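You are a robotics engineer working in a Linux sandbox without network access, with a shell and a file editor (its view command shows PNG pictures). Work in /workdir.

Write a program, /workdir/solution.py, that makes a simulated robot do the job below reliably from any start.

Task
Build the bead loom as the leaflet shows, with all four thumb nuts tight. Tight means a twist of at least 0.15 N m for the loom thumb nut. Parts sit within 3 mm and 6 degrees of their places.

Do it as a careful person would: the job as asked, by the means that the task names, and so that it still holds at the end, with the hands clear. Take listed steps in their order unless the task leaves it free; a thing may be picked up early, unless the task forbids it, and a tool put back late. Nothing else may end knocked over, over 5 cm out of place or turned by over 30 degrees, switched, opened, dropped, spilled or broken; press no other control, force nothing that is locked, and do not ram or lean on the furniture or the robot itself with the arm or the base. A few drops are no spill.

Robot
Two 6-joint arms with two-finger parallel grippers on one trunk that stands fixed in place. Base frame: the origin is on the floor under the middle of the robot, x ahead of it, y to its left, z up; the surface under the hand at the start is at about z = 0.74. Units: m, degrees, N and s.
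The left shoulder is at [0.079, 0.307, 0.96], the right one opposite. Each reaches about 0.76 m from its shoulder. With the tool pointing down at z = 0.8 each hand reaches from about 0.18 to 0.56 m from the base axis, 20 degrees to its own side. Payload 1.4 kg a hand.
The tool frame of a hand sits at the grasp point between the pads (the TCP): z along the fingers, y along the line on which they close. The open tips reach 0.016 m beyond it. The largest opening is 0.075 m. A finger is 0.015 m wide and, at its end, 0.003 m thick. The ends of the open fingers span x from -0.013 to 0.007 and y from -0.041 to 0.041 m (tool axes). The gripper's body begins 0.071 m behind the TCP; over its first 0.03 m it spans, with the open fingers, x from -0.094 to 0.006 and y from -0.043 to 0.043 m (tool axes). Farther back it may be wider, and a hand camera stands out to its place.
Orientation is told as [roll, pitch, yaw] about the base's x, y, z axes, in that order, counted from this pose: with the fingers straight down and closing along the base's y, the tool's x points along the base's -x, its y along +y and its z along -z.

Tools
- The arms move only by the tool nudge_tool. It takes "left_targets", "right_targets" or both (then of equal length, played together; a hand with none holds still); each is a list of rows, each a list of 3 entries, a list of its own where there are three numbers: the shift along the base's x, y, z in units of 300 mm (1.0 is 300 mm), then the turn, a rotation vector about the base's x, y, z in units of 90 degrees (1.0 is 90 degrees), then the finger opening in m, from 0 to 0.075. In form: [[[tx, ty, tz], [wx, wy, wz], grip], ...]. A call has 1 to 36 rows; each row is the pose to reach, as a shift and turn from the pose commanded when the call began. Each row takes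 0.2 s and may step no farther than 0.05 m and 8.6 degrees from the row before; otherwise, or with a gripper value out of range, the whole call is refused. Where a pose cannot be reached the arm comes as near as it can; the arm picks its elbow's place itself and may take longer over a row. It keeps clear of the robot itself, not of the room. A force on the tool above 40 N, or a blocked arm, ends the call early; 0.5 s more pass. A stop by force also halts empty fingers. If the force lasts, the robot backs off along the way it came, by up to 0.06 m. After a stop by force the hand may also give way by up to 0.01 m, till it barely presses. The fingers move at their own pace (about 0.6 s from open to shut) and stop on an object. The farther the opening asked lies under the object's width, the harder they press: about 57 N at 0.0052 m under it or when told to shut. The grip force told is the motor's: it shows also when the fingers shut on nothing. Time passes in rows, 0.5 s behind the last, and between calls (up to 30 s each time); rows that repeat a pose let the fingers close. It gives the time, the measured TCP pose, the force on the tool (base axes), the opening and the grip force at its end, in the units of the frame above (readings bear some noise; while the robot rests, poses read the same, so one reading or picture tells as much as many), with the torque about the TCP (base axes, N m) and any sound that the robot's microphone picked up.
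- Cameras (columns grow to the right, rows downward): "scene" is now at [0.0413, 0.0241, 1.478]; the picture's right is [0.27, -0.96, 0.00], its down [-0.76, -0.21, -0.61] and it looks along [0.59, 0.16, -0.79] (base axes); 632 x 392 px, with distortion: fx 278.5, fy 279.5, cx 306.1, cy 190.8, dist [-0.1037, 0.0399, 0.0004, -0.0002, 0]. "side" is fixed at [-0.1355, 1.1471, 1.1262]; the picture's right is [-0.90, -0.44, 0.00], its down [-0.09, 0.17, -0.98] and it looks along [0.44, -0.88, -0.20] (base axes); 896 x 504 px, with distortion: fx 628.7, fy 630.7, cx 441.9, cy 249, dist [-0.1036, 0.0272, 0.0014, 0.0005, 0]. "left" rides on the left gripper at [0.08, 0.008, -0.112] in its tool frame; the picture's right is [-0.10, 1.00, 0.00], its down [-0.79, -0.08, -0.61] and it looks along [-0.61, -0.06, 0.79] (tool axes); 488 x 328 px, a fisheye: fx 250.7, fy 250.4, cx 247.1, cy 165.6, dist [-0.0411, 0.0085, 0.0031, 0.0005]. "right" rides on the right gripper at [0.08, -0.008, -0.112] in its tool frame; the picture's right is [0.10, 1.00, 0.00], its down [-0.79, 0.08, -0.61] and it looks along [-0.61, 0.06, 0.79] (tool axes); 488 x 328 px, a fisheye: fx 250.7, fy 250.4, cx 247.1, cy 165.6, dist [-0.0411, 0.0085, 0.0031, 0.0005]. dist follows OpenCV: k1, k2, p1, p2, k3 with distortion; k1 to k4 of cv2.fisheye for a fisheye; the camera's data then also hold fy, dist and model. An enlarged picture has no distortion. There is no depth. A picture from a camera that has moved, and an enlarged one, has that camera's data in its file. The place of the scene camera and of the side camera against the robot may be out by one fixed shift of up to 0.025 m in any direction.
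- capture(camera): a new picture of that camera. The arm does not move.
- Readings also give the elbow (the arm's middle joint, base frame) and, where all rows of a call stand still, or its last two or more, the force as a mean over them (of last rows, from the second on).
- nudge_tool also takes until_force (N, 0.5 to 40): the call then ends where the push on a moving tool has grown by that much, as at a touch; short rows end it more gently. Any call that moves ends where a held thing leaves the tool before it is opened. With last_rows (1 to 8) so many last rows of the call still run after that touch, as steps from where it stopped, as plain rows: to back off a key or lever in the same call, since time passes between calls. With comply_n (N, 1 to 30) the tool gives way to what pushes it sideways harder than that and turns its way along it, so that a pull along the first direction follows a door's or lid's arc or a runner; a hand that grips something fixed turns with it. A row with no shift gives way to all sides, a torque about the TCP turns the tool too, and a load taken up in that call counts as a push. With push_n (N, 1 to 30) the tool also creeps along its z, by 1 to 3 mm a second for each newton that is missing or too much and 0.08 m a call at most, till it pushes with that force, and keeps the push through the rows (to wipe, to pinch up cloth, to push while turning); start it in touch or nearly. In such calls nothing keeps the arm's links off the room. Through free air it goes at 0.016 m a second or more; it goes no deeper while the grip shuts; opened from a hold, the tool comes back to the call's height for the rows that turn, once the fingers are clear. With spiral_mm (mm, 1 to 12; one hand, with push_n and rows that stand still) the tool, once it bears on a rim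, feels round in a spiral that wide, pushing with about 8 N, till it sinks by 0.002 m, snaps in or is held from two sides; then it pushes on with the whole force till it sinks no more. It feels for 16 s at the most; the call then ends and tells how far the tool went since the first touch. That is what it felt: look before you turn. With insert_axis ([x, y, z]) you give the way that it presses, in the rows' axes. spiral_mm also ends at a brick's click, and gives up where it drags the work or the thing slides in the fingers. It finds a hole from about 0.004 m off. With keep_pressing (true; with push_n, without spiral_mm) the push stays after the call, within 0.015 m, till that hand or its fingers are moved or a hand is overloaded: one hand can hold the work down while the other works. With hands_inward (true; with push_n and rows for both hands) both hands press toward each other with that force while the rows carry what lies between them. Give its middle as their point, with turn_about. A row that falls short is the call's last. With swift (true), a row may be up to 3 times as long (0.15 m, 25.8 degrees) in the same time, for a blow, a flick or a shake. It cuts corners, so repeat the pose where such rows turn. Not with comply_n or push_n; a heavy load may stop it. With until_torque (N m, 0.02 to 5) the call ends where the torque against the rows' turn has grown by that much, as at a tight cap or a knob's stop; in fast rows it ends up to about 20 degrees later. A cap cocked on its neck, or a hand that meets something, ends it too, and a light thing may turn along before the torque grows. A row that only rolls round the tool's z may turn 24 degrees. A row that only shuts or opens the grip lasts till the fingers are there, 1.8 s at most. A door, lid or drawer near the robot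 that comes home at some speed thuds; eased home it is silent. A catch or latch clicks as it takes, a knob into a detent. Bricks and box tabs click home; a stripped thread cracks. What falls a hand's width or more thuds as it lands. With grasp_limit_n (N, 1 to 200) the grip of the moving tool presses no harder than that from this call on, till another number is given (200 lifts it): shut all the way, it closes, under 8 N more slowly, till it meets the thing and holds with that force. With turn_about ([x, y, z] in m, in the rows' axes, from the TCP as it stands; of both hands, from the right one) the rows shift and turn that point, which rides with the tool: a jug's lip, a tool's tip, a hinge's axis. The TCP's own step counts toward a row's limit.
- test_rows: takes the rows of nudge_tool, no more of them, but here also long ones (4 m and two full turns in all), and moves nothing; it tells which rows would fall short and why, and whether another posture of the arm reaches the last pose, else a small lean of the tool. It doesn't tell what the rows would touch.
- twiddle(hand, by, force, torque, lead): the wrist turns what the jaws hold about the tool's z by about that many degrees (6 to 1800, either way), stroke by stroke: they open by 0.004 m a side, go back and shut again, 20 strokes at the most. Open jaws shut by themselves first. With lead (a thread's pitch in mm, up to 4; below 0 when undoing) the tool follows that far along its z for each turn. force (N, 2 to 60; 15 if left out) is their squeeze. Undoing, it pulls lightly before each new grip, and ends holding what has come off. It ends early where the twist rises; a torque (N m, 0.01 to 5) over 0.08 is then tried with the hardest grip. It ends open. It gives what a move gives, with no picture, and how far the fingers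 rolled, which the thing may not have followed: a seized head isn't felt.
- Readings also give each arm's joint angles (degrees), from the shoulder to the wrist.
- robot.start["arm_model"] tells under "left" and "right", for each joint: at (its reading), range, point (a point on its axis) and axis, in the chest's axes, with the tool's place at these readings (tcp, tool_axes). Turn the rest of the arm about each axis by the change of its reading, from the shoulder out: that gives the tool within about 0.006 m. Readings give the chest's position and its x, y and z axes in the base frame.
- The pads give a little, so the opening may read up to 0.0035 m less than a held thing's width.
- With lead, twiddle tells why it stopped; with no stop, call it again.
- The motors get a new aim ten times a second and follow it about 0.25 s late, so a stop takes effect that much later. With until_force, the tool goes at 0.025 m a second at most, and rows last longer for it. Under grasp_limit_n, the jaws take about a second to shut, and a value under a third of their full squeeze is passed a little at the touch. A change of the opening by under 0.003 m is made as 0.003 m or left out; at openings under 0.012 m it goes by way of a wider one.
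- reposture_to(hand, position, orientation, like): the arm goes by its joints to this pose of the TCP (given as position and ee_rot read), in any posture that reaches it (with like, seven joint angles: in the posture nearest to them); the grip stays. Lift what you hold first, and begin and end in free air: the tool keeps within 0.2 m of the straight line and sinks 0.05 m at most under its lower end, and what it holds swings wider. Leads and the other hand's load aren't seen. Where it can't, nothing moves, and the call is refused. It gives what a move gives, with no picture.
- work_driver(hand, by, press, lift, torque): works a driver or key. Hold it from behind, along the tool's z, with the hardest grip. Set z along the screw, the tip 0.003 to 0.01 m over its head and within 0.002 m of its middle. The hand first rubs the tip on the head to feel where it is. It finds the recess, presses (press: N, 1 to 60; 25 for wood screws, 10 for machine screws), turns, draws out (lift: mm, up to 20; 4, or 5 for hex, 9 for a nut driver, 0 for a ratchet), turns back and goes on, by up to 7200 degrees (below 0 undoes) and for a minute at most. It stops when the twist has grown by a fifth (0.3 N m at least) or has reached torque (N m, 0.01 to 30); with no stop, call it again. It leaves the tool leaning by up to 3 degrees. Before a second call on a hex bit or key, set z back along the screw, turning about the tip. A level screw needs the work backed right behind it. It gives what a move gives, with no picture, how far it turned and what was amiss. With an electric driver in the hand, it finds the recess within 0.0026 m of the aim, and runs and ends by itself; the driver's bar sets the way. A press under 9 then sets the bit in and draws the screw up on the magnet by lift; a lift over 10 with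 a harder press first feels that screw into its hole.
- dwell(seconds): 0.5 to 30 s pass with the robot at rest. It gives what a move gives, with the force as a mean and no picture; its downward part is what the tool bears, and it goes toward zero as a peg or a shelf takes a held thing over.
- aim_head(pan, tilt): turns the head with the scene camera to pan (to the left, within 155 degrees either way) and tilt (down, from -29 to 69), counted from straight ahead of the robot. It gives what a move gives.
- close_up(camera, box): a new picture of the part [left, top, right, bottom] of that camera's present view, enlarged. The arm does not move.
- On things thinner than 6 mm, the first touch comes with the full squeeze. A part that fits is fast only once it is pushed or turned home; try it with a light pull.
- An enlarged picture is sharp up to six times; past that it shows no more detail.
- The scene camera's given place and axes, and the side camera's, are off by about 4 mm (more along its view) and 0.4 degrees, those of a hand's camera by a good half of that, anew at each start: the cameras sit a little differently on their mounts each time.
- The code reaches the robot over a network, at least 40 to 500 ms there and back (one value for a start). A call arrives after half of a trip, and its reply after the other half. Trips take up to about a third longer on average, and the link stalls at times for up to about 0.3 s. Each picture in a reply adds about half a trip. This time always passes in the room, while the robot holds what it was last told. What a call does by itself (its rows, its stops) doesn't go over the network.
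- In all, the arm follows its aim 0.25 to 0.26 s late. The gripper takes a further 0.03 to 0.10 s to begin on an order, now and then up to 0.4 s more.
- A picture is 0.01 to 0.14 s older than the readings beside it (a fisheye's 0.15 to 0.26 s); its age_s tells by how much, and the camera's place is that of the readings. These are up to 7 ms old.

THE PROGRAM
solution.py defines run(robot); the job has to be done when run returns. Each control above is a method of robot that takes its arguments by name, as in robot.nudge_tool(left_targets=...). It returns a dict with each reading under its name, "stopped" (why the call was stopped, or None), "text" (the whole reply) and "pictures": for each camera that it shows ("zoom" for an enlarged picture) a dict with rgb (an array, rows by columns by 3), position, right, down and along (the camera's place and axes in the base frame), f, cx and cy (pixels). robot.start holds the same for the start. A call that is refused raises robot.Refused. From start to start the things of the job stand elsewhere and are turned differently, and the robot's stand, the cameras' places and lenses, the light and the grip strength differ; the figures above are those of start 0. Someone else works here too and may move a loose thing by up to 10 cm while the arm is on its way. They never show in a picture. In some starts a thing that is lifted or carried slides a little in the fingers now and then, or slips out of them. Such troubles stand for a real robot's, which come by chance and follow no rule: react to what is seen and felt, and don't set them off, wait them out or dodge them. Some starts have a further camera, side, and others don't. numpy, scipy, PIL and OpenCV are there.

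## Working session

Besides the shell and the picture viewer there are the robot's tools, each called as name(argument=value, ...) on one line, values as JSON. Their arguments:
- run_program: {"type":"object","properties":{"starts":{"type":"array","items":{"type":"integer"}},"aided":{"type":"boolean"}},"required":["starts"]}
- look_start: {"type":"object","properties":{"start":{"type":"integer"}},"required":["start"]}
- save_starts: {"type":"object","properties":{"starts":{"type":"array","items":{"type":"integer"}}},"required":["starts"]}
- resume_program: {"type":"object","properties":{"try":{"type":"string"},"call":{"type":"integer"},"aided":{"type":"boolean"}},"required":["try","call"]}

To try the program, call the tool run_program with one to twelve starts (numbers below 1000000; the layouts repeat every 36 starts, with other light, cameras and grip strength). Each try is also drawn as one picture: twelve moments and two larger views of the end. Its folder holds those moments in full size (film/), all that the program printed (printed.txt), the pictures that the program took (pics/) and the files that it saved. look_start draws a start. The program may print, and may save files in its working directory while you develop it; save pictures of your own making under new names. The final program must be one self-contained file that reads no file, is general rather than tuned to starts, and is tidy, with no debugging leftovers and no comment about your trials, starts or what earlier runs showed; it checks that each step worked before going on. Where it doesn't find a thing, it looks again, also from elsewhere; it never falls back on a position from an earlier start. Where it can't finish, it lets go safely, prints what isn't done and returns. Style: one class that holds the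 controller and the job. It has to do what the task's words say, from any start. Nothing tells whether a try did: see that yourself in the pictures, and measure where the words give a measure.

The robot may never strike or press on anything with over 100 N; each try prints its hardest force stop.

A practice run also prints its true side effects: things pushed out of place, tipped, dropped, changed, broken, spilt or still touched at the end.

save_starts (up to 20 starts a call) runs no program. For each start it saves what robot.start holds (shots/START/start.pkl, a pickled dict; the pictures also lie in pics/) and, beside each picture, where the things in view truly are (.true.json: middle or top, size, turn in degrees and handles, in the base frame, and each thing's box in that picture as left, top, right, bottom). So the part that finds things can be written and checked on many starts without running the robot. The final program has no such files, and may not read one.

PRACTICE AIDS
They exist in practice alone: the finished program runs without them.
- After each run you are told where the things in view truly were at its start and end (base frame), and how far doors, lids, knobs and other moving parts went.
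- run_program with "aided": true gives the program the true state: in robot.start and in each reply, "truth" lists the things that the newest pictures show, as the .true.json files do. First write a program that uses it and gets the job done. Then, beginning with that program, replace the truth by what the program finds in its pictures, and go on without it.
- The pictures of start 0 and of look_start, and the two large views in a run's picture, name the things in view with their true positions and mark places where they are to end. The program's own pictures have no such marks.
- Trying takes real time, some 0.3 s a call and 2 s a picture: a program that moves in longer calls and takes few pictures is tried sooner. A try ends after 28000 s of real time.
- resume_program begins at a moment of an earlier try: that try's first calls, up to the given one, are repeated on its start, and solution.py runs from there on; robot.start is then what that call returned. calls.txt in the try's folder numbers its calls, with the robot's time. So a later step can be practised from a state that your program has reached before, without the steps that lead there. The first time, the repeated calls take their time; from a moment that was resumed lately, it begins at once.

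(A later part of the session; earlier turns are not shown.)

```bash
cd /workdir && cat src/c_match.py src/d_scene.py
```

```text
# ----------------------------------------------------------------------------- fitting outlines
# A view is a picture without distortion: rgb, tone (log brightness and colour), f, centre, pose T.

def camera_pose(picture):
    u, _, vt = np.linalg.svd(np.array([picture["right"], picture["down"], picture["along"]]).T)
    return pose(u @ vt, picture["position"])


def make_view(rgb, f, centre, T):
    mix = np.array([[.3, .5, .2], [1.2, -1.2, 0], [.5, .5, -1]], np.float32)
    tone = cv2.GaussianBlur(np.log(rgb.astype(np.float32) + 20) @ mix.T, (0, 0), .8)
    return Record(rgb=rgb, tone=tone, f=f, centre=np.array(centre, float), T=T)


def project(view, points):
    c = (points - view.T[:3, 3]) @ view.T[:3, :3]
    return c[..., :2] / np.maximum(c[..., 2:], 1e-3) * view.f + view.centre


def unproject(view, pixels, z):
    """Where the rays through these pixels reach the height z."""
    flat = (np.asarray(pixels, float) - view.centre) / view.f
    rays = np.concatenate([flat, np.ones_like(flat[..., :1])], -1) @ view.T[:3, :3].T
    return view.T[:3, 3] + rays * (z - view.T[2, 3]) / rays[..., 2:]


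def hidden(points, eye, solids, margin):
    """Which points lie behind one of the solids, grown by margin, as seen from eye."""
    result = np.zeros(len(points), bool)
    for body in solids:
        gap = points @ body.planes[:, :3].T + body.planes[:, 3] - margin
        rate = (eye - points) @ body.planes[:, :3].T
        t = -gap / np.where(np.abs(rate) < 1e-12, 1e-12, rate)
        enters, leaves = np.where(rate < 0, t, 0).max(1), np.where(rate >= 0, t, 1).min(1)
        result |= np.maximum(enters, 0) < np.minimum(leaves, 1)
    return result


def in_line_of_sight(view, s, T, solids):
    """Those of the solids that could hide some of the shape."""
    pixels = project(view, apply(T, s.edges[::7, :3]))
    low, high = pixels.min(0) - 40, pixels.max(0) + 40
    spans = [project(view, body.points) for body in solids]
    return [body for body, u in zip(solids, spans) if (u.min(0) < high).all() and (u.max(0) > low).all()]


def visible_edges(view, s, T, others=(), most=400):
    """Evenly spaced edge samples that show: their points, pixels, and directions along and across."""
    e, eye = s.edges, point(inv(T), view.T[:3, 3])
    rays = unit(eye - e[:, :3])
    faces1, faces2 = (rays * e[:, 6:9]).sum(1), (rays * e[:, 9:12]).sum(1)
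    e = e[np.where(e[:, 12] > 0, faces1 * faces2 < 0, np.maximum(faces1, faces2) > .05)]
    points = apply(T, e[:, :3])
    pixels = project(view, points)
    steps = project(view, points + e[:, 3:6] @ T[:3, :3].T) - pixels
    inside = (pixels > 3).all(1) & (pixels < np.array(view.tone.shape[1::-1]) - 4).all(1)
    run = np.cumsum(norm(steps, axis=1) * inside)
    i = np.flatnonzero(np.diff(np.floor(run / max(3, run.max(initial=0) / most)), prepend=0))
    i = i[~hidden(e[i, :3], eye, s.solids, -.9 * MM)]
    i = i[~hidden(points[i], view.T[:3, 3], others, -1 * MM)]
    along = unit(steps[i])
    return Record(points=points[i], pixels=pixels[i], along=along, across=along[:, ::-1] * [-1, 1], count=len(i))


def edge_strength(view, edges, reach):
    """How clearly (0 to 1) the picture has a matching edge at each offset across each sample."""
    offsets = np.arange(-reach - 1, reach + 2)[:, None, None] * edges.across[:, None, None]
    grid = edges.pixels[:, None, None] + offsets + np.array([[-2], [0], [2]]) * edges.along[:, None, None]
    tone = cv2.remap(view.tone, grid.astype(np.float32).reshape(edges.count, -1, 2), None, cv2.INTER_LINEAR,
                     borderMode=cv2.BORDER_REPLICATE).reshape(edges.count, -1, 3, 3)
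    across = norm((tone[:, 2:] - tone[:, :-2]).mean(2), axis=-1) / 2
    along = norm(tone[:, 1:-1, 2] - tone[:, 1:-1, 0], axis=-1) / 4
    strength = np.maximum(across - along, 0)
    return strength / (strength + .07)


def shares(edges):
    """Weights under which samples that fall on the same edge of the picture count once together."""
    apart = cdist(edges.pixels, edges.pixels, "sqeuclidean")
    return 1 / (np.exp(-apart / 6) * (edges.along @ edges.along.T) ** 2).sum(1)


def pixel_rates(view, edges, pivot):
    """How far each sample moves across its edge for a step of the shape's pose."""
    c = (edges.points - view.T[:3, 3]) @ view.T[:3, :3]
    depth = -(edges.across * c[:, :2]).sum(1) / c[:, 2]
    rates = np.c_[edges.across, depth] * view.f / c[:, 2:] @ view.T[:3, :3].T
    return np.c_[rates, np.cross(edges.points - pivot, rates)]


def fit(views, s, expected, deviation, others=(), start=None, scatter=4.):
    """The pose of a shape whose edges lie best on those of the views, near the expected pose.

    Many trial poses, scattered by some pixels about start, climb the edge strength together.
    deviation is a spread or an information matrix. The score is the mean strength of the edges,
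    and gain how much more strength they gather than chance would give.
    """
    T = expected if start is None else start
    prior = np.diag(deviation ** -2.) if deviation.ndim == 1 else deviation
    random = np.random.default_rng(0)
    screens = [in_line_of_sight(view, s, T, others) for view in views]
    for wide in [scatter] * (scatter > 2) + [min(scatter, 2), 0]:
        reach = int(3 * wide + 5)
        shown = [(view, visible_edges(view, s, T, screen)) for view, screen in zip(views, screens)]
        shown = [(view, edges) for view, edges in shown if edges.count]
        n = sum(edges.count for _, edges in shown)
        if n < 8:
            return Record(T=T, score=0., gain=0., count=n, information=prior)
        J = np.vstack([pixel_rates(view, edges, T[:3, 3]) for view, edges in shown])
        weights = np.concatenate([shares(edges) for _, edges in shown])
        strength = np.vstack([edge_strength(view, edges, reach) for view, edges in shown]) * weights[:, None]
        JJ, home = (J[:, :, None] * J[:, None]).reshape(n, 36), step_to(T, expected)
        cloud = np.linalg.cholesky(inv(J.T @ J / n / (wide ** 2 / 3 + 1e-6) + prior))
        steps = random.standard_normal((40 if wide else 1, 6)) @ cloud.T
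        steps[0] = 0
        rows = np.arange(n) * (2 * reach + 1)
        for blur in (2, 1.3, .8) if wide > 2 else (1.2, .7) if wide else (.6,):
            smooth = gaussian_filter1d(strength, blur, axis=1, mode="nearest")
            smooth, slope = smooth.ravel(), np.gradient(smooth, axis=1).ravel()
            for _ in range(6):
                offset = np.clip(steps @ J.T + reach, 0, 2 * reach - 1e-6)
                i, part = offset.astype(int) + rows, offset % 1
                value = smooth[i] + (smooth[i + 1] - smooth[i]) * part
                pull = (slope[i] + (slope[i + 1] - slope[i]) * part) @ J / 2 + (home - steps) @ prior
                information = (value @ JJ).reshape(-1, 6, 6) / (2 * blur ** 2 + 3) + prior
                steps = steps + 1.5 * np.linalg.solve(information, pull[..., None])[..., 0]
        gains = value.sum(1) - (((steps - home) @ prior) * (steps - home)).sum(1)
        best = gains.argmax()
        T = moved(T, steps[best])
    return Record(T=T, score=value[best].sum() / (weights.sum() + 5), gain=gains[best] - strength.mean() * n,
                  count=weights.sum(), information=information[best])


def edge_maps(view, scale):
    """Edge strength in twelve directions, in a picture that is smaller by scale."""
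    kept = vars(view).setdefault("maps", {})
    if scale not in kept:
        small = cv2.resize(view.tone, None, fx=1 / scale, fy=1 / scale, interpolation=cv2.INTER_AREA)
        small = cv2.GaussianBlur(small, (0, 0), .5)
        gx, gy = cv2.Sobel(small, -1, 1, 0) / 8, cv2.Sobel(small, -1, 0, 1) / 8
        xx, xy, yy = (gx * gx).sum(-1), (gx * gy).sum(-1), (gy * gy).sum(-1)
        maps = []
        for a in np.arange(0, 180, 15) * DEG:
            c, s = np.float32(np.cos(a)), np.float32(np.sin(a))
            across = np.abs(c * c * xx + 2 * c * s * xy + s * s * yy)
            g = np.maximum(np.sqrt(across) - 2 * np.sqrt(np.abs(xx + yy - across)), 0) ** 2
            g = g / (g + .03 ** 2)
            maps.append(g - .7 * cv2.blur(g, (9, 9)))
        kept[scale] = np.array(maps)
    return kept[scale]


def slide(view, s, poses, reach, others=(), scale=2):
    """Each pose shifted across the view, by reach pixels at most, to where it matches best; best first."""
    maps, r = edge_maps(view, scale), int(reach / scale) + 1
    others = in_line_of_sight(view, s, poses[0], others)
    shown = [(T, visible_edges(view, s, T, others, 150)) for T in poses]
    shown = [(T, edges, np.rint((edges.pixels + .5) / scale - .5).astype(int)) for T, edges in shown if edges.count]
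    if not shown:
        return [(0., poses[0])]
    every = np.vstack([cells for _, _, cells in shown])
    low, high = np.maximum(every.min(0) - r, 0), every.max(0) + r + 1
    patch = np.pad(maps[:, low[1]:high[1], low[0]:high[0]], ((0, 0), (r, r + 1), (r, r + 1)))
    windows = np.lib.stride_tricks.sliding_window_view(patch, (2 * r + 1, 2 * r + 1), (1, 2))
    found = []
    for T, edges, cells in shown:
        ways = np.rint(np.arctan2(edges.across[:, 1], edges.across[:, 0]) / DEG / 15).astype(int) % 12
        total = windows[ways, cells[:, 1] - low[1], cells[:, 0] - low[0]].sum(0)
        total = cv2.GaussianBlur(total, (0, 0), .7) / (edges.count + 10)
        row, column = np.unravel_index(total.argmax(), total.shape)
        depth = (edges.points.mean(0) - view.T[:3, 3]) @ view.T[:3, 2]
        shift = view.T[:3, :2] @ [column - r, row - r] * scale * depth / view.f
        found.append((total.max(), shifted(T, shift)))
    return sorted(found, key=lambda match: -match[0])


# ------------------------------------------------------------------------------ reading the table

PIXEL = .0008
CERTAIN = .75  # the merit from which a part counts as surely found


def tiles_around(picture, middle):
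    """Six parts of the head camera's picture that together show the table around middle."""
    tiles = []
    for xs in ((-.25, .03), (-.01, .32)):
        for ys in ((-.55, -.16), (-.2, .2), (.16, .55)):
            c = apply(inv(camera_pose(picture)), [(middle[0] + x, middle[1] + y, BOARD_TOP) for x in xs for y in ys])
            flat = c[:, :2] / c[:, 2:]
            r2 = (flat ** 2).sum(1, keepdims=True)
            pixels = flat * (1 + picture["dist"][0] * r2 + picture["dist"][1] * r2 ** 2) * picture["f"]
            pixels = np.clip(pixels + [picture["cx"], picture["cy"]], 0, picture["rgb"].shape[1::-1])
            tiles.append([*pixels.min(0).tolist(), *pixels.max(0).tolist()])
    return tiles


def overhead_view(pictures, camera, middle):
    """Joins enlarged pictures into one that looks straight down from the same place on the table around middle."""
    f = (camera[2, 3] - BOARD_TOP) / PIXEL
    T = pose(np.array([-Y, -X, -Z]).T, camera[:3, 3])
    centre = (np.array([middle[1] + .6, middle[0] + .35]) - camera[1::-1, 3]) / PIXEL
    size = (int(1.2 / PIXEL), int(.62 / PIXEL))
    total, weight = np.zeros(size[::-1] + (3,), np.float32), np.full(size[::-1], 1e-6, np.float32)
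    to_rays = inv([[f, 0, centre[0]], [0, f, centre[1]], [0, 0, 1]])
    for picture in pictures:
        K = np.array([[picture["f"], 0, picture["cx"]], [0, picture["f"], picture["cy"]], [0, 0, 1]])
        rows, columns = (np.minimum(np.arange(n), np.arange(n)[::-1]) for n in picture["rgb"].shape[:2])
        fade = np.minimum(rows[:, None], columns).astype(np.float32) ** 2
        fade *= picture["rgb"].any(-1)
        warp = K @ camera[:3, :3].T @ T[:3, :3] @ to_rays
        fade = cv2.warpPerspective(fade, warp, size, flags=cv2.INTER_LINEAR | cv2.WARP_INVERSE_MAP)
        rgb = cv2.warpPerspective(picture["rgb"], warp, size, flags=cv2.INTER_CUBIC | cv2.WARP_INVERSE_MAP)
        total += rgb * fade[..., None]
        weight += fade
    return make_view((total / weight[..., None]).astype(np.uint8), f, centre, T)


def find_board(view):
    """The grey board on the wooden table."""
    cell = 4
    warmth = cv2.resize(view.tone[..., 2] + view.tone[..., 1] / 2, None, fx=1 / cell, fy=1 / cell,
                        interpolation=cv2.INTER_AREA)
    warmth = np.clip(warmth, *np.percentile(warmth, [15, 70]))
    size = (np.array([BOARD_LENGTH, BOARD_WIDTH]) / PIXEL / cell).astype(int)
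    outer, middle, inner = (cv2.boxFilter(warmth, -1, tuple(size + grow), normalize=False) for grow in (24, 0, -24))
    contrast = (outer - middle) / (np.prod(size + 24) - np.prod(size))
    contrast -= (middle - inner) / (np.prod(size) - np.prod(size - 24))
    row, column = np.unravel_index(contrast.argmax(), contrast.shape)
    guess = shifted(turn(Z, -90), unproject(view, [column * cell, row * cell], BOARD_TOP))
    trials = [shifted(guess, Z * dz) @ turn(Z, yaw) for dz in np.arange(-30, 31, 6) * MM for yaw in np.arange(-6, 6.1, .5)]
    starts = [T for _, T in slide(view, BOARD, trials, 40, scale=3)[:3]]
    fits = [fit([view], BOARD, guess, spread(30, (.25, .25, 5)), start=T) for T in starts]
    return max(fits, key=lambda found: found.gain)


def inside_board(board, points):
    """How far within the board's rim each point lies; below zero outside it."""
    local = np.abs((points[..., :2] - board[:2, 3]) @ board[:2, :2])
    return np.minimum(BOARD_LENGTH / 2 - local[..., 0], BOARD_WIDTH / 2 - local[..., 1])


def floor_under(scene, points):
    """The height of the table, the board or the base's top under each point."""
    z = TABLE_TOP + np.clip(3 * inside_board(scene.board, points), 0, BOARD_TOP - TABLE_TOP)
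    local = apply(inv(scene.base), points)
    return np.where((np.abs(local[:, :2]) < [.148, .09]).all(1), points[:, 2] - local[:, 2] + 16 * MM, z)


def colour_masks(view, board):
    """Which pixels of the overhead view show which colour, judged against the board's grey felt."""
    log = np.log(cv2.GaussianBlur(view.rgb, (0, 0), 1).astype(np.float32) + 8)
    felt = np.zeros(log.shape[:2], np.uint8)
    corners = [(x * .38, y * .14, 0) for x, y in ((-1, -1), (1, -1), (1, 1), (-1, 1))]
    cv2.fillConvexPoly(felt, project(view, apply(board, corners)).astype(np.int32), 1)
    seen = view.rgb.any(-1)
    samples = log[(felt > 0) & seen][::20]
    warmth = samples[:, 0] - samples[:, 2]
    log -= np.median(samples[warmth < np.median(warmth)], axis=0)
    warm, pink = log[..., 0] - log[..., 2], (log[..., 0] + log[..., 2]) / 2 - log[..., 1]
    beige = (pink > -.14) & (pink < -.015) & seen
    table = np.median(warm[(felt == 0) & beige & (warm > .2)])
    bluer, cooler = log[..., 2] - background(log[..., 2]), background(warm) - warm
    pale = (np.abs(pink) < .07) & (warm > -.05) & (warm < table - .05)
    return dict(wood=beige & (warm > table + .11), brown=(pink > .01) & (pink < .16) & (warm > .22),
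                pink=(pink > .25) & (warm > .15), purple=(pink > .15) & (warm < .15),
                brass=without_specks((pink < -.15) & (warm > .25), 3), teal=(pink < -.06) & (warm < -.08),
                white=pale & ((bluer > .25) | (cooler > .07) & (warm > .05) & (bluer > -.4)),
                table=beige & (warm > .17))


def background(values):
    """The median of the surroundings, about a hand's width across."""
    small = np.clip(values[::4, ::4] * 80 + 128, 0, 255).astype(np.uint8)
    return (cv2.resize(cv2.medianBlur(small, 21), values.shape[::-1]).astype(np.float32) - 128) / 80


def widened(values, cells):
    return cv2.dilate(values, cv2.getStructuringElement(cv2.MORPH_ELLIPSE, (2 * cells + 1,) * 2))


def without_specks(mask, width):
    return cv2.morphologyEx(mask.astype(np.uint8), cv2.MORPH_OPEN, np.ones((width, width))) > 0


def large_patches(mask, area):
    """Only those patches of the mask that cover more than that area."""
    _, labels, stats, _ = cv2.connectedComponentsWithStats(without_specks(mask, 5).astype(np.uint8))
    large = stats[:, cv2.CC_STAT_AREA] * PIXEL ** 2 > area
    large[0] = False
    return cv2.dilate(large[labels].astype(np.uint8), np.ones((9, 9))) > 0


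def silhouette(view, s, T, low=(0, 0), size=None):
    """The pixels that a shape covers, in the window of that size whose corner is at low."""
    mask = np.zeros(view.rgb.shape[:2] if size is None else size[::-1], np.uint8)
    for body in s.solids:
        pixels = np.rint(np.clip(project(view, apply(T, body.points)) - low, -9e3, 9e3)).astype(np.int32)
        cv2.fillConvexPoly(mask, cv2.convexHull(pixels), 1)
    return mask > 0


def colour_overlap(view, k, T, mask, covered):
    """How well (0 to 1) the part's silhouette agrees with the pixels of its colours around it."""
    pixels = project(view, apply(T, k.shape.edges[:, :3]))
    low = np.clip(pixels.min(0) - 10, 0, np.array(mask.shape[::-1]) - 1).astype(int)
    high = np.clip(pixels.max(0) + 10, low + 1, mask.shape[::-1]).astype(int)
    window = np.s_[low[1]:high[1], low[0]:high[0]]
    own = silhouette(view, k.shape, T, low, high - low)
    near = (cv2.dilate(own.astype(np.uint8), np.ones((13, 13))) > 0) & ~covered[window]
    own, coloured = own & near, mask[window] & near
    both = (own & coloured).sum()
    return both / (coloured.sum() + 30) * min(1., 2 * both / (own.sum() + 30))


def colour_seeds(view, k, masks, covered, most):
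    """Places and headings where the part's colours show in the right pattern, likeliest first."""
    cell = 4
    small = {name: cv2.GaussianBlur(cv2.resize((masks[name] & ~covered).astype(np.float32), None, fx=1 / cell,
                                               fy=1 / cell, interpolation=cv2.INTER_AREA), (0, 0), 1.3)
             for name in k.colours}
    yaws = np.arange(0, 180, min(10., .2 / k.size)) if len(k.probes) > 1 else np.zeros(1)
    best = np.zeros_like(small[k.colours[0]])
    heading = np.zeros_like(best)
    for yaw in yaws:
        way = -np.array([np.sin(yaw * DEG), np.cos(yaw * DEG)]) * MM / PIXEL / cell
        match = np.mean([np.sqrt(np.roll(small[name], np.rint(-x * way[::-1]).astype(int), (0, 1)))
                         for x, name in k.probes], axis=0) ** 2
        heading[match > best] = yaw
        best = np.maximum(best, match)
    seeds = []
    while len(seeds) < most and best.max() > .15:
        row, column = (int(i) for i in np.unravel_index(best.argmax(), best.shape))
        seeds.append((unproject(view, (np.array([column, row]) + .5) * cell, BOARD_TOP + k.middle[2]), heading[row, column]))
        way = np.array([np.sin(heading[row, column] * DEG), np.cos(heading[row, column] * DEG)]) * k.size * .7
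        ends = [tuple(int(i) for i in (column, row) + side * way / PIXEL / cell) for side in (-1, 1)]
        cv2.line(best, *ends, 0, 9)
    return seeds


def landed(k, T, eye, level):
    """The pose slid along the line of sight until the part's lowest point is at that level."""
    ray = point(T, k.middle) - eye
    return shifted(T, ray / ray[2] * (level - (k.shape.edges[:, :3] @ T[2, :3]).min() - T[2, 3]))


def ground_at(scene, k, middle):
    """The levels on which a part there may lie, lowest first, and the direction of a rim that it may lean on."""
    levels = [TABLE_TOP, BOARD_TOP, point(scene.base, Z * 16 * MM)[2]]
    for upper, T, half in ((2, scene.base, (.15, .092)), (1, scene.board, (BOARD_LENGTH / 2, BOARD_WIDTH / 2))):
        within = half - np.abs(point(inv(T), middle)[:2])
        if within.min() > k.size + .008:
            return [levels[upper]], None
        if within.min() > -k.size - .008 and (upper == 1 or within.min() > -k.size / 2):
            return levels[upper - 1:upper + 1], T[:3, 1 - within.argmin()]
    return levels[:1], None


def unsteadiness(scene, k, T):
    """How far the pose is from resting: sunk into the floor, or with its middle outside its feet."""
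    points = apply(T, k.shape.edges[:, :3])
    gaps = points[:, 2] - floor_under(scene, points)
    feet = cv2.convexHull((points[gaps < max(gaps.min() + MM, 3 * MM), :2] / MM).astype(np.float32))
    outside = -cv2.pointPolygonTest(feet, tuple(point(T, k.middle)[:2] / MM), True) * MM
    return max(0, outside) + max(0, abs(gaps.min()) - 4 * MM)


def ways_to_lie(scene, k, middle, yaw):
    """Groups of trial poses with their middle there, each with its level and its doubt about the lean."""
    levels, rim = ground_at(scene, k, middle)
    groups = [(level, [np.eye(4)], 1.5) for level in levels]
    if rim is not None:
        steepest = min(36, .7 / k.size + 10) if k.size < .1 else 4
        groups.append((levels[0], turn(rim, np.array([-3, -2, -1, 1, 2, 3]) * steepest / 3), 8))
    for up, _ in k.rests:
        if k.round_about is not None and abs(up @ k.round_about) > .5:
            yaws = np.zeros(1)
        elif len(k.probes) == 1 or up is X:
            yaws = np.arange(0, 360 // (1 + (len(k.probes) > 1)), 20)
        else:
            yaws = yaw + np.linspace(-1, 1, 7) * min(18, .45 / k.size)
            yaws = np.r_[yaws, yaws + 180] if up is Y and len(k.same) == 2 else yaws
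        for level, leans, doubt in groups:
            turns = (np.array(leans)[:, None] @ turn(Z, yaws) @ aligning(up, Z)).reshape(-1, 4, 4)
            yield shifted(turns, middle - point(turns, k.middle)), level, doubt


def fit_resting(view, k, T, level, doubt, others, scatter=4.):
    """Fits a part whose lowest point is at that level, with that doubt about its lean."""
    for _ in range(2):
        T = landed(k, T, view.T[:3, 3], level)
        found = fit([view], k.shape, T, spread((8, 8, 1.5), (doubt, doubt, 8)), others, scatter=scatter)
        T, scatter = found.T, 2
    return found


def identify(view, scene, k, middle, yaw, others, reach, overlap=lambda T: 1.):
    """The best-fitting way for such a part to lie near middle."""
    starts = []
    for trials, level, doubt in ways_to_lie(scene, k, middle, yaw):
        matches = slide(view, k.shape, [landed(k, T, view.T[:3, 3], level) for T in trials], reach, others)
        rated = [(match * overlap(T) - min(.05, 5 * unsteadiness(scene, k, T)), T) for match, T in matches[:8]]
        rated.sort(key=lambda start: -start[0])
        starts += [(rating, T, level, doubt) for rating, T in rated[:1 + (doubt > 5)]]
    best = max(start[0] for start in starts)
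    found = [fit_resting(view, k, *start[1:], others) for start in starts if start[0] >= best - .4 * abs(best)]
    most = max(result.count for result in found) + 5
    for result in found:
        edges = (result.score + 1.5 * result.gain / most) / 2
        result.merit = edges + overlap(result.T) / 2 - min(.2, 25 * unsteadiness(scene, k, result.T))
    return max(found, key=lambda result: result.merit)


def find_leaflet(view, board):
    """The leaflet's card, which stands behind the board; None if it does not show."""
    guess = board @ at_mm(0, 230, -10)
    T = slide(view, LEAFLET, [guess @ turn(Z, yaw) for yaw in np.arange(-30, 31)], 120, scale=3)[0][1]
    found = fit([view], LEAFLET, T, spread((10, 10, 1), (1, .2, 3)))
    return found.T if found.score > .2 else None


def find_base(view, board, wood):
    """The base, either way round, near the widest patch of wood."""
    patch = cv2.blur(wood[::4, ::4].astype(np.float32), (50, 50))
    row, column = np.unravel_index(patch.argmax(), patch.shape)
    middle = shifted(board, unproject(view, [column * 4, row * 4], BOARD_TOP) - board[:3, 3])
    matches = slide(view, BASE, [middle @ turn(Z, yaw) for yaw in np.arange(0, 180, 1.5)], 90, scale=3)
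    fits = [fit([view], BASE, T @ turn(Z, flip), spread((6, 6, 2), (1, 1, 3)))
            for _, T in matches[:2] for flip in (0, 180)]
    return max(fits, key=lambda found: found.gain)


def solids_of(scene, without=None):
    """The solids of the board, the base and the parts."""
    things = [(BOARD, shifted(scene.board, -2 * MM * Z)), (BASE, scene.base)]
    things += [(KINDS[part.kind].shape, part.T) for part in scene.parts if part is not without]
    return [body for s, T in things for body in placed(shape(solids=s.solids), T).solids]


def loom_shape(scene, without=None):
    """The base and the parts that sit on it, where they stand."""
    seated = [part for part in scene.parts if part.place is not None and part is not without]
    return join(placed(BASE, scene.base), *[placed(KINDS[part.kind].shape, part.T) for part in seated])


def scene_shape(scene, without=None):
    loose = [part for part in scene.parts if part.place is None and part is not without]
    return join(placed(BOARD, scene.board), loom_shape(scene, without),
                *[placed(KINDS[part.kind].shape, part.T) for part in loose])


def move_loom(scene, base):
    for part in scene.parts:
        if part.place is not None:
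            part.T = base @ inv(scene.base) @ part.T
    scene.base = base


def refit(view, s, T, deviation, yaws, reach):
    """Fits a large shape close to where it was or, failing that, turned by up to yaws and reach pixels away."""
    found = fit([view], s, T, deviation)
    if found.score < .42:
        matches = slide(view, s, T @ turn(Z, np.arange(-yaws, yaws + 1)), reach, scale=3)
        found = max([found] + [fit([view], s, T, deviation) for _, T in matches[:3]], key=lambda result: result.gain)
    return found


def follow_loom(view, scene):
    """Finds the board and the loom again; tells whether the loom showed."""
    board = refit(view, BOARD, scene.board, spread((5, 5, .05), (.01, .01, 1)), 8, 60)
    if board.score > .25 and norm(step_to(scene.board, board.T) / spread(1, .2)) > 1:
        scene.board = board.T
    loom = refit(view, placed(loom_shape(scene), inv(scene.base)), scene.base, spread((4, 4, .7), (.7, 1.5, 2)), 45, 300)
    if loom.score > .25:
        move_loom(scene, loom.T)
    return loom.score > .25


def still_there(view, scene, part):
    """Whether a known part shows where it was last seen or put. What a hand camera keeps missing is no part."""
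    k = KINDS[part.kind]
    found = fit([view], k.shape, part.T, spread((1.5, 1.5, 1), 1.5), solids_of(scene, part), scatter=2)
    if part.place is not None:
        return found.score > .25
    unmoved = found.score > max(.25, .8 * part.score) and norm(step_to(found.T, part.T)[:3]) < .003
    if unmoved and part.misses > 1:
        scene.foreign |= silhouette(view, k.shape, part.T)
    return unmoved and part.misses <= 1 and (part.merit > CERTAIN or part.misses > 0)


def covered_pixels(view, scene):
    """The pixels of an overhead view that show the known parts, or things that are no parts."""
    covered = scene.foreign.copy()
    if scene.leaflet is not None:
        covered |= widened(silhouette(view, LEAFLET, scene.leaflet).astype(np.uint8), 6) > 0
    for part in scene.parts:
        covered |= silhouette(view, KINDS[part.kind].shape, part.T)
    return covered


def find_parts(view, scene, masks, name):
    """Adds the parts of one kind that the scene lacks, as far as they show."""
    k = KINDS[name]
    missing = len(k.places) - sum(part.kind == name for part in scene.parts)
    if not missing:
        return
    covered = covered_pixels(view, scene) | ("wood" in k.colours) & silhouette(view, BASE, scene.base)
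    mask = np.any([masks[colour] for colour in k.colours], axis=0)
    others, found = solids_of(scene), []
    for middle, yaw in colour_seeds(view, k, masks, covered, missing + 9):
        if sum(result.merit > CERTAIN for result in found) < missing:
            result = identify(view, scene, k, middle, yaw, others, 14, lambda T: colour_overlap(view, k, T, mask, covered))
            twins = [other for other in found if norm(point(other.T, k.middle) - point(result.T, k.middle)) < .015]
            if all(result.merit > other.merit for other in twins):
                found = [other for other in found if not any(other is twin for twin in twins)] + [result]
    found.sort(key=lambda result: -result.merit)
    scene.parts += [Record(kind=name, T=result.T, score=result.score, merit=result.merit, place=None, misses=0)
                    for result in found[:missing] if result.merit > .5]


def first_scene(pictures, middle):
    """The board, the leaflet and the base, and the head camera's pose corrected so that the board lies level."""
    head = camera_pose(pictures[0])
    seen = find_board(overhead_view(pictures, head, middle))
    board = shifted(turn(Z, np.arctan2(seen.T[1, 0], seen.T[0, 0]) / DEG), [*seen.T[:2, 3], BOARD_TOP])
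    head = board @ inv(seen.T) @ head
    view = overhead_view(pictures, head, middle)
    masks = colour_masks(view, board)
    scene = Record(head=head, middle=middle, board=board, leaflet=find_leaflet(view, board), parts=[],
                   foreign=large_patches(masks["brass"], .002))
    scene.cloth, scene.table = (cv2.remap(mask.astype(np.uint8), project(view, GRID).astype(np.float32), None,
                                          cv2.INTER_NEAREST) > 0 for mask in (scene.foreign, masks["table"]))
    base = find_base(view, board, masks["wood"] & ~covered_pixels(view, scene))
    scene.base = base.T
    return scene if min(seen.score, base.score) > .25 else None


def add_new_parts(view, scene):
    masks = colour_masks(view, scene.board)
    for name in ("rail", "roller", "dish", "spool", "comb", "block", "nut"):
        find_parts(view, scene, masks, name)
```

```bash
cd /workdir && cat src/e_plan.py
```

```text
# ----------------------------------------------------------------------------------------- arms
# Joint angles: shoulder yaw, shoulder pitch, elbow, wrist pitch, wrist swing, roll. An arm is a
# record with its side, its calibration (error), and a local correction from the last look (drift).

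DOWN = np.diag([-1., 1, -1, 1])
UPPER_ARM, FOREARM, WRIST, TOOL = .264, np.array([.245, 0, .06]), .0741, np.array([.044, 0, .1662])
JOINT_LIMITS = np.array([[-100, 100], [-80, 110], [33, 165], [-84, 84], [-84, 84], [-113, 113]])
JOINT_FRICTION = np.array([.16, .33, .3, .25, .22, .22])


def shoulder(side):
    return np.array([.06, .3 * side, .96])


def forward(side, q):
    yaw, pitch, elbow, wrist, swing, roll = np.moveaxis(q, -1, 0)
    T = pose(position=shoulder(side)) @ turn(Z, yaw) @ at_mm(20, 0, 0) @ turn(Y, pitch) @ pose(position=Z * UPPER_ARM)
    T = T @ turn(Y, elbow - 90) @ pose(position=FOREARM) @ turn(Y, wrist - 90) @ pose(position=-Z * WRIST)
    return T @ turn(X, swing) @ turn(Z, roll) @ DOWN @ pose(position=TOOL)


def inverse(side, T):
    """The joint angles for tool poses; the elbow comes out straight where a pose is too far."""
    w = point(T, -TOOL) - shoulder(side)
    yaw = np.arctan2(w[..., 1], w[..., 0])
    M = turn(Z, -yaw / DEG) @ T @ DOWN
    lean = np.arctan2(M[..., 0, 2], M[..., 2, 2])
    out, up = np.hypot(w[..., 0], w[..., 1]) - .02 + WRIST * np.sin(lean), w[..., 2] + WRIST * np.cos(lean)
    lower = norm(FOREARM)
    bend = np.arccos(np.clip((out ** 2 + up ** 2 - UPPER_ARM ** 2 - lower ** 2) / (2 * UPPER_ARM * lower), -1, 1))
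    pitch = np.arctan2(out, up) - np.arctan2(lower * np.sin(bend), UPPER_ARM + lower * np.cos(bend))
    elbow = bend + np.arctan2(FOREARM[2], FOREARM[0])
    swing, roll = -np.arcsin(np.clip(M[..., 1, 2], -1, 1)), np.arctan2(M[..., 1, 0], M[..., 1, 1])
    return np.stack([yaw, pitch, elbow, lean + np.pi - pitch - elbow, swing, roll], -1) / DEG


def calibrated(side, q, error):
    return shifted(forward(side, q + error[:6]), error[6:9] * MM)


def tool_at(arm, q):
    """Where the tool truly is at these readings."""
    return arm.drift @ calibrated(arm.side, q, arm.error)


def joints_for(arm, T):
    """The readings at which the tool truly is at T."""
    q = inverse(arm.side, shifted(inv(arm.drift) @ T, -arm.error[6:9] * MM))
    return q - arm.error[:6]


def strain(q):
    """A cost that grows toward the joints' limits and is infinite beyond them."""
    margin = np.minimum(q - JOINT_LIMITS[:, 0], JOINT_LIMITS[:, 1] - q)
    return np.where(margin.min(-1) < 0, np.inf, (np.clip(1 - margin / 18, 0, 1) ** 2).sum(-1))


def calibrate(arm):
    """Fits the joints' offsets and the arm's place to all its sightings."""
    q, seen, roots = (np.array(column) for column in zip(*arm.sightings))
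    usual = np.array([1.2, 1.2, 1.2, 4, 4, 4, 15, 15, 10])

    def misfit(error):
        T = calibrated(arm.side, q, error)
        turns = Rotation.from_matrix(seen[:, :3, :3] @ np.swapaxes(T[:, :3, :3], 1, 2)).as_rotvec()
        steps = np.c_[seen[:, :3, 3] - T[:, :3, 3], turns]
        return np.r_[error / usual, (roots @ steps[..., None]).ravel()]

    arm.error = least_squares(misfit, arm.error, loss="soft_l1", x_scale=usual).x


def sighting(q, T, information):
    """A look's verdict on the tool's pose, weighted by what it showed and by what the model leaves out."""
    values, vectors = np.linalg.eigh(information * np.outer(spread(1, .3), spread(1, .3)))
    values = np.maximum(values, 0)
    return q, T, np.sqrt(values / (1 + values))[:, None] * vectors.T / spread(1, .3)


# ------------------------------------------------------------------------------------- planning

CELL = .002
GRID = np.stack(np.meshgrid(np.arange(.1, 1, CELL), np.arange(-.8, .8, CELL), [BOARD_TOP], indexing="ij"), -1)[:, :, 0]
MARGINS = ((1, np.inf), (2, 1.5), (3, .5), (5, .2))  # cells to keep around obstacles, and the cost of not doing so
DETOUR = 3.
STUD_OPENING, NUT_OPENING = .03, .032


def cells_of(points):
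    index = np.rint((points[..., :2] - GRID[0, 0, :2]) / CELL).astype(int)
    return np.clip(index[..., 0], 0, GRID.shape[0] - 1), np.clip(index[..., 1], 0, GRID.shape[1] - 1)


def paint(heights, solids):
    """Raises the height map to the tops of the solids."""
    for body in solids:
        rows, columns = cells_of(np.array([body.points.min(0), body.points.max(0)]))
        window = np.s_[rows[0]:rows[1] + 1, columns[0]:columns[1] + 1]
        slope = np.where(np.abs(body.planes[:, 2]) < 1e-6, 1e-6, body.planes[:, 2])
        z = -(GRID[window][..., :2] @ body.planes[:, :2].T + body.planes[:, 3]) / slope
        top, bottom = z[..., slope > 0].min(-1), z[..., slope < 0].max(-1)
        heights[window] = np.maximum(heights[window], np.where(top >= bottom, top, 0))


def obstacles(scene, without=None):
    """The height of all that stands on the table, plain and with each of the margins around it."""
    heights = np.where(scene.cloth, TABLE_TOP + .04, TABLE_TOP).astype(np.float32)
    heights[inside_board(scene.board, GRID) > -MM] = BOARD_TOP
    heights[GRID[..., 1] < scene.board[1, 3] - BOARD_LENGTH / 2 - .17] = 2
    paint(heights, solids_of(scene, without)[len(BOARD.solids):])
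    if scene.leaflet is not None:
        paint(heights, placed(shape(solids=[solid([(x, y, z) for x in (-212, 212) for y, z in
                                                   ((0, 0), (150, 260), (250, 0))])]), scene.leaflet).solids)
    return Record(heights=heights, widened=[widened(heights, cells) for cells, _ in MARGINS])


def crowding(around, points):
    """The cost of each set of points for being near obstacles."""
    cells, z = cells_of(points), points[..., 2] - .8 * MM
    cost = np.zeros(points.shape[:-2])
    for heights, (_, penalty) in zip(around.widened, MARGINS):
        cost += np.where((z < heights[cells]).any(-1), penalty, 0)
    return cost


def way_out(tools, rise):
    """From grasps: up between the neighbours, then back along the fingers."""
    closing = tools[..., :3, 1]
    raised = shifted(tools, rise * unit(Z - closing * closing[..., 2:]))
    return [tools, raised, shifted(raised, -.035 * tools[..., :3, 2])]


def pose_costs(arm, way):
    """The cost of tool poses for their slant and for the strain on the arm along their way."""
    slant, askew = angle(way[0][:, :3, 2], -Z), np.abs(90 - angle(way[0][:, :3, 1], Z))
    cost = np.where((slant < 66) & (askew < 42), .6 * (slant / 45) ** 2 + .3 * (askew / 30) ** 2, np.inf)
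    i = np.flatnonzero(np.isfinite(cost))
    cost[i] += np.max([strain(joints_for(arm, tools[i])) for tools in way], axis=0, initial=0)
    for T in arm.mishaps:
        apart = ((way[0][i, :3] - T[:3]) ** 2 / [.4, .4, .4, .03 ** 2]).sum((1, 2))
        cost[i] += 1.5 * np.exp(-apart)
    return cost


def way_crowding(around, way, openings):
    return np.max([crowding(around, apply(tools, hand_points(openings))) for tools in way], axis=0)


def best_grasps(arm, k, T, around, way_from, rooms, among=None):
    """For each of the kind's grasps, the best of the part's same-looking poses to use it on.

    rooms lists how far the fingers stand open, as shares of the grasp's usual room, with a cost for each.
    """
    g = k.grasps
    among = np.arange(len(g.tools)) if among is None else among
    poses = T @ k.same
    way = way_from((poses[:, None] @ g.tools[among]).reshape(-1, 4, 4))
    reach = pose_costs(arm, way).reshape(len(poses), len(among))
    best = Record(costs=np.full(len(g.tools), np.inf), poses=np.zeros_like(g.tools), openings=g.widths.copy())
    for turns in np.argsort(reach, axis=0):
        for share, extra in rooms:
            least = reach[turns, np.arange(len(among))] + extra
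            j = np.flatnonzero(least < best.costs[among])
            if len(j):
                i, openings = among[j], np.minimum(g.widths[among[j]] + 2 * share * g.rooms[among[j]], .075)
                costs = least[j] + way_crowding(around, [tools[turns[j] * len(among) + j] for tools in way[:2]], openings)
                better = costs < best.costs[i]
                i = i[better]
                best.costs[i], best.poses[i], best.openings[i] = costs[better], poses[turns[j][better]], openings[better]
    return best


def rise_for(scene, k, T):
    """How far a part has to go straight up to come free."""
    points = apply(inv(scene.base) @ T, k.shape.edges[::5, :3])
    on_loom = (np.abs(points[:, :2].mean(0)) < [.15, .092]).all()
    return max(.02, .083 - points[:, 2].min()) if on_loom else .02


def pick_options(arm, scene, k, T, around, among=None):
    rise = rise_for(scene, k, T)
    return best_grasps(arm, k, T, around, lambda tools: way_out(tools, rise), ((1, 0), (.55, .5)), among)


def rough_picks(arm, scene, k, T, around, picks):
    """Adds grasps that meet a small part askew, so that it has to turn into line as the fingers close."""
    middle, across_part = point(T, k.middle), np.flatnonzero(k.grasps.widths < .03)
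    for yaw in (0, -15, 15, -30, 30) if k.round_about is not Z else (0,):
        for roll in (0, -15, 15, -30, 30):
            nudge = turn(Z, yaw) @ turn(T[:3, 0] if k.round_about is not Z else unit(np.cross(T[:3, 2] + MM, Z)), roll)
            turned = shifted(nudge @ shifted(T, -middle), middle)
            other = best_grasps(arm, k, turned, around, lambda tools: way_out(tools, .02), ((1.2, 0), (.85, .5)),
                                across_part if abs(yaw) > 20 or roll else None)
            costs = other.costs + 1 + (yaw / 20) ** 2 + (roll / 18) ** 2
            better = costs < picks.costs
            picks.costs[better], picks.poses[better] = costs[better], other.poses[better]
            picks.openings[better] = other.openings[better]


def place_options(arm, scene, k, place, around):
    lift = scene.base[:3, 2] * (k.entry + .006)
    return best_grasps(arm, k, scene.base @ k.places[place], around, lambda tools: [tools, shifted(tools, lift)], ((.6, 0),))


def set_down_attitudes(k, rest, i):
    """Poses in which grasp i can leave the part in that rest at height zero, each with a cost."""
    up, tolerance = rest
    G, seen = k.grasps.tools[i], set()
    for u in k.same[:, :3, :3] @ up:
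        key = tuple(np.round(u @ G[:3, :3], 2))
        if abs(key[1]) < .1 and key[2] < -.1 and key not in seen:
            seen.add(key)
            for lean in {0, tolerance * np.sign(key[0]) / 2, tolerance * np.sign(key[0])}:
                T = aligning(u, Z) @ turn(G[:3, 1], lean)
                T = shifted(T, -point(T, k.middle) * [1, 1, 0] - Z * apply(T, k.shape.edges[:, :3])[:, 2].min())
                if apply(T @ G, hand_points(k.grasps.widths[i]))[:, 2].min() > 1.2 * MM:
                    yield T, abs(lean) / 20 + .6 * (angle((T @ G)[:3, 2], -Z) / 45) ** 2


def free_room(scene, around, keep_clear):
    """How far each cell is from anything but bare board, or anything but bare table beside the board."""
    local = np.abs(apply(inv(scene.board), GRID.reshape(-1, 3))).reshape(GRID.shape)
    beside = scene.table & (local[..., 0] < BOARD_LENGTH / 2 + .11) & (local[..., 1] < BOARD_WIDTH / 2 + .02)
    levels = (np.abs(around.heights - BOARD_TOP) < 1e-4, beside & (around.heights < TABLE_TOP + 1e-4))
    return sum(cv2.distanceTransform((level & ~keep_clear).astype(np.uint8), cv2.DIST_L2, 3) for level in levels) * CELL


def set_downs(arm, k, picks, rest, around, room, most):
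    """The best few moves that leave the part in that rest on a free spot, unlike each other."""
    g = k.grasps
    ways = sorted(((picks.costs[i] + g.costs[i] + cost, i, T) for i in np.flatnonzero(np.isfinite(picks.costs))
                   for T, cost in set_down_attitudes(k, rest, i)), key=lambda way: way[0])[:6]
    spots = np.dstack([GRID[..., :2], around.heights])[::10, ::10][room[::10, ::10] > .016]
    out = norm((spots - shoulder(arm.side))[:, :2], axis=1)
    spots, out = spots[(out > .25) & (out < .56)], out[(out > .25) & (out < .56)]
    yaws, options = turn(Z, np.arange(0, 360, 15)), []
    for cost, i, T in ways:
        goals = shifted((yaws @ T)[:, None], spots).reshape(-1, 4, 4)
        outline = k.shape.edges[::max(1, len(k.shape.edges) // 40), :3]
        free = room[cells_of(apply(goals, outline))].min(1)
        costs = cost + np.tile(((out - .39) / .15) ** 2, len(yaws)) + np.clip(1 - free / .035, 0, 1) * 1.5
        costs, goals = costs[free > .007], goals[free > .007]
        way = way_out(goals @ g.tools[i], .02)
        costs += pose_costs(arm, way) - .6 * (angle((T @ g.tools[i])[:3, 2], -Z) / 45) ** 2
        j = np.argsort(costs)[:300]
        costs = costs[j] + way_crowding(around, [way[0][j]], g.widths[i] + 2 * g.rooms[i])
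        options += [(c, i, goal) for c, goal in zip(costs, goals[j]) if np.isfinite(c)]
    moves = []
    for cost, i, goal in sorted(options, key=lambda option: option[0]):
        if all(norm(step_to(goal @ g.tools[i], other.goal @ g.tools[other.grasp]) / spread(90, 40)) > 1 for other in moves):
            moves.append(Record(arm=arm, grasp=i, start=picks.poses[i], opening=picks.openings[i], goal=goal,
                                place=None, cost=cost))
        if len(moves) == most:
            break
    return moves


def plan_move(arms, scene, part, places, keep_clear, detours=3):
    """The next move that takes the part toward one of the places: there, or to a spot on the way."""
    k, around = KINDS[part.kind], obstacles(scene, part)
    seats = {(arm.name, place): place_options(arm, scene, k, place, around) for arm in arms for place in places}
    room = free_room(scene, around, keep_clear)

    def search(T, left, may_stay):
        moves = [Record(cost=np.inf)]
        picks = {arm.name: pick_options(arm, scene, k, T, around) for arm in arms}
        for arm in arms:
            pick = picks[arm.name]
            for place in places:
                seat = seats[arm.name, place]
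                costs = pick.costs + seat.costs + k.grasps.costs
                i = costs.argmin()
                moves.append(Record(arm=arm, grasp=i, start=pick.poses[i], opening=pick.openings[i],
                                    goal=seat.poses[i], place=place, cost=costs[i]))
        now = rest_of(k, T)
        if left == detours > 0 and k.size < .03 and min(pick.costs.min() for pick in picks.values()) > 3:
            for arm in arms:
                rough_picks(arm, scene, k, T, around, picks[arm.name])
        for rest in range(now + may_stay):
            if left and min(move.cost for move in moves) > (DETOUR + 1.5) * (rest + 1) + 1:
                ways = [move for arm in arms for move in set_downs(arm, k, picks[arm.name], k.rests[rest], around, room, 3)]
                for move in sorted(ways, key=lambda way: way.cost)[:4 if rest == 0 else 2]:
                    move.cost += DETOUR + search(move.goal, left - 1, rest == 0 and rest < now).cost
                    moves.append(move)
        return min(moves, key=lambda move: move.cost)

    return search(part.T, detours, True)


def footprint(s, poses, margin):
    """The cells within margin of the ground that a shape covers on a straight way through these poses."""
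    cells = np.stack(cells_of(apply(np.array(poses), s.edges[:, :3]).reshape(-1, 3))[::-1], -1)
    mask = cv2.fillConvexPoly(np.zeros(GRID.shape[:2], np.uint8), cv2.convexHull(cells.astype(np.int32)), 1)
    return widened(mask, round(margin / CELL)) > 0


def loom_zone(base):
    """Where nothing should be set down: close to the loom or behind it."""
    return footprint(BASE, [base, shifted(base, .3 * X)], .025)


def farthest_reach(base):
    """How far the nearer arm has to reach for the hardest place, counted as for a nut."""
    places = apply(base, np.c_[STUDS + [PEG, RING], np.zeros(6)] * MM)
    out = np.min([norm((places - shoulder(side))[:, :2], axis=1) for side in (-1, 1)], axis=0)
    return max(out[:4].max(), out[4:].max() - .035)


def plan_base(scene):
    """Where the base has to go for all its places to be in reach, its way there, and the parts in that way."""
    rim = scene.board[0, 3] - BOARD_WIDTH / 2
    heading = turn(Z, 90 * np.sign(scene.base[1, 0]))
    loose = [(part, cells_of(apply(part.T, KINDS[part.kind].shape.edges[::3, :3])))
             for part in scene.parts if part.place is None]
    options = []
    for x in np.arange(.435, .49, .01):
        for y in np.arange(-.06, .061, .01):
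            goal = shifted(heading, [x, y, BOARD_TOP])
            if farthest_reach(goal) < .523:
                sweep = footprint(BASE, [scene.base, goal], .01) & ~footprint(BASE, [scene.base], .004)
                sweep |= footprint(BASE, [goal], .014)
                in_way = [part for part, cells in loose if sweep[cells].any()]
                overhang = max(rim - apply(goal, np.c_[STUDS, np.zeros(4)] * MM)[:, 0].min(), rim + .04 - x, 0)
                cost = (max(farthest_reach(goal) - .49, 0) / .02) ** 2 + (overhang / .01) ** 2
                cost += sum(1 + 25 * KINDS[part.kind].size for part in in_way) + 3 * norm(step_to(scene.base, goal)[:3])
                options.append(Record(goal=goal, sweep=sweep, in_way=in_way, cost=cost))
    return min(options, key=lambda option: option.cost)


def plan_aside(arms, scene, part, shift):
    """The move that takes a part out of the base's way, to a spot from which it can go on later."""
    k, around = KINDS[part.kind], obstacles(scene, part)
    keep_clear = widened(shift.sweep.astype(np.uint8), 5).astype(bool) | loom_zone(shift.goal)
    room, now = free_room(scene, around, keep_clear), rest_of(k, part.T)
    moves = [Record(cost=np.inf)]
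    for arm in arms:
        picks = pick_options(arm, scene, k, part.T, around)
        if picks.costs.min() > 3 and k.size < .03:
            rough_picks(arm, scene, k, part.T, around, picks)
        for rest in range(now + 1):
            for move in set_downs(arm, k, picks, k.rests[rest], around, room, 2):
                there = Record(**{**vars(part), "T": move.goal})
                later = Record(**{**vars(scene), "base": shift.goal, "parts": [p for p in scene.parts if p is not part]})
                onward = plan_move(arms, later, there, range(len(k.places)), keep_clear, 0).cost
                move.cost += min(onward, DETOUR + 4) + DETOUR * rest
                moves.append(move)
    return min(moves, key=lambda move: move.cost)


def over_stud(base, stud, height, depth, yaws, tilt):
    """Tool poses that close on a stud's axis at that height, with the tips depth beyond it (mm)."""
    centre = point(base, np.r_[stud, height] * MM)
    return shifted(turn(Z, yaws) @ turn(Y, -tilt) @ DOWN, centre) @ pose(position=Z * depth * MM - FINGERTIP)


def plan_handles(arms, scene, goal):
    """For each arm, the grasp on one of the two nearer studs by which it carries the base."""
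    def where(stud):
        return point(scene.base, np.r_[stud, 0] * MM)

    pair = min((STUDS[:2], STUDS[2:]), key=lambda studs: where(np.mean(studs, axis=0))[0])
    around, grasps = obstacles(scene), []
    square = np.arctan(-scene.base[0, 0] / scene.base[1, 0]) / DEG
    for arm in arms:
        stud = max(pair, key=lambda stud: arm.side * where(stud)[1])
        yaws = square - arm.side * np.arange(-10, 41, 10)
        tools = np.vstack([over_stud(scene.base, stud, height, depth, yaws, tilt)
                           for height, depth in ((50, 10), (68, 6), (74, 4)) for tilt in range(0, 61, 5)])
        way, later = way_out(tools, .03), way_out(goal @ inv(scene.base) @ tools, .03)
        costs = pose_costs(arm, way + later) + way_crowding(around, way[:1], STUD_OPENING) + 20 * tools[:, 2, 3]
        grasps.append(tools[costs.argmin()] if np.isfinite(costs.min()) else None)
    return grasps


def lifted_base(T, hands, base):
    """A pose of the base, raised and tipped up behind so that its feet clear the board's rim though it sags."""
    between = point(T @ inv(base), hands)
    tipped = turn(Y, -40 * (T[0, 3] - between[0])) @ shifted(T, -between)
    return shifted(tipped, between + .013 * Z)


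def plan_strokes(arms, scene, nut):
    """The arm and the longest clockwise run of tool poses in which its fingers can turn the nut."""
    around, yaws = obstacles(scene, nut), np.arange(180, -181, -5)
    options = []
    for arm in arms:
        for tilt in range(0, 41, 5):
            tools = over_stud(scene.base, STUDS[nut.place], 74.5 + tilt / 20, 6, yaws, tilt)
            costs = pose_costs(arm, way_out(tools, .015)[:2]) + way_crowding(around, [tools], NUT_OPENING)
            free = np.r_[False, np.isfinite(costs) & (joints_for(arm, tools)[:, 2] > 38), False]
            for first, last in np.flatnonzero(np.diff(free)).reshape(-1, 2):
                spare = max(0, last - first - 37) // 2
                run = np.s_[first + spare:last - spare]
                options.append((40 / len(tools[run]) * 4 + costs[run].mean(), arm, tools[run]))
    return min(options, key=lambda option: option[0], default=(0, None, ()))[1:]


def spaced(side, stops, shift=.042, degrees=7.2):
    """Rows of joint angles that lead through the stops in steps no longer than these."""
    rows = []
    for a, b in zip(stops, stops[1:]):
        T = forward(side, np.linspace(a, b, 13))
        turns = Rotation.from_matrix(T[1:, :3, :3] @ np.swapaxes(T[:-1, :3, :3], 1, 2)).magnitude() / DEG
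        longest = max(norm(np.diff(T[:, :3, 3], axis=0), axis=1).max() / shift, turns.max() / degrees)
        rows += list(np.linspace(a, b, int(12 * longest) + 2)[1:])
    return np.array(rows)


def straight(start, goal, shift):
    """Poses on the straight way to goal, at most that shift apart."""
    step = step_to(start, goal)
    n = int(max(norm(step[:3]) / shift, norm(step[3:]) / DEG / 6)) + 1
    return np.array([moved(start, step * (i + 1) / n) for i in range(n)])


def raised(arm, T, points, level, pull):
    """Joint angles that lift the points to that level, nearer to the shoulder by pull or as far as needed."""
    lift = level - apply(T, points)[:, 2].min()
    inward = unit((shoulder(arm.side) - T[:3, 3]) * [1, 1, 0])
    if lift <= 0:
        return joints_for(arm, T)
    q = joints_for(arm, shifted(T, Z * lift + np.outer(pull + np.arange(0, .2, .01), inward)))
    return np.clip(q[np.argmax(q[:, 2] > 38)], *JOINT_LIMITS.T)


def route(arm, around, q, goal, points):
    """Stops on a way to the goal on which the points, given in the tool's frame, stay well above everything."""
    options = []
    for pull in (0, .05, .1):
        for level in np.arange(.85, 1, .03):
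            stops = [q, *[raised(arm, T, points, level, pull) for T in (tool_at(arm, q), goal)], joints_for(arm, goal)]
            way = apply(tool_at(arm, np.vstack([q, spaced(arm.side, stops, .01, 3)])), points)
            gaps = (way[..., 2] - around.widened[-1][cells_of(way)]).min(1)
            wanted = np.min([gaps[end] - .002 + .4 * norm(way - way[end], axis=-1).min(1) for end in (0, -1)], axis=0)
            options.append(((np.minimum(wanted, .02) - gaps).max(), stops))
            if options[-1][0] <= 0:
                return stops
    return min(options, key=lambda option: option[0])[1]
```

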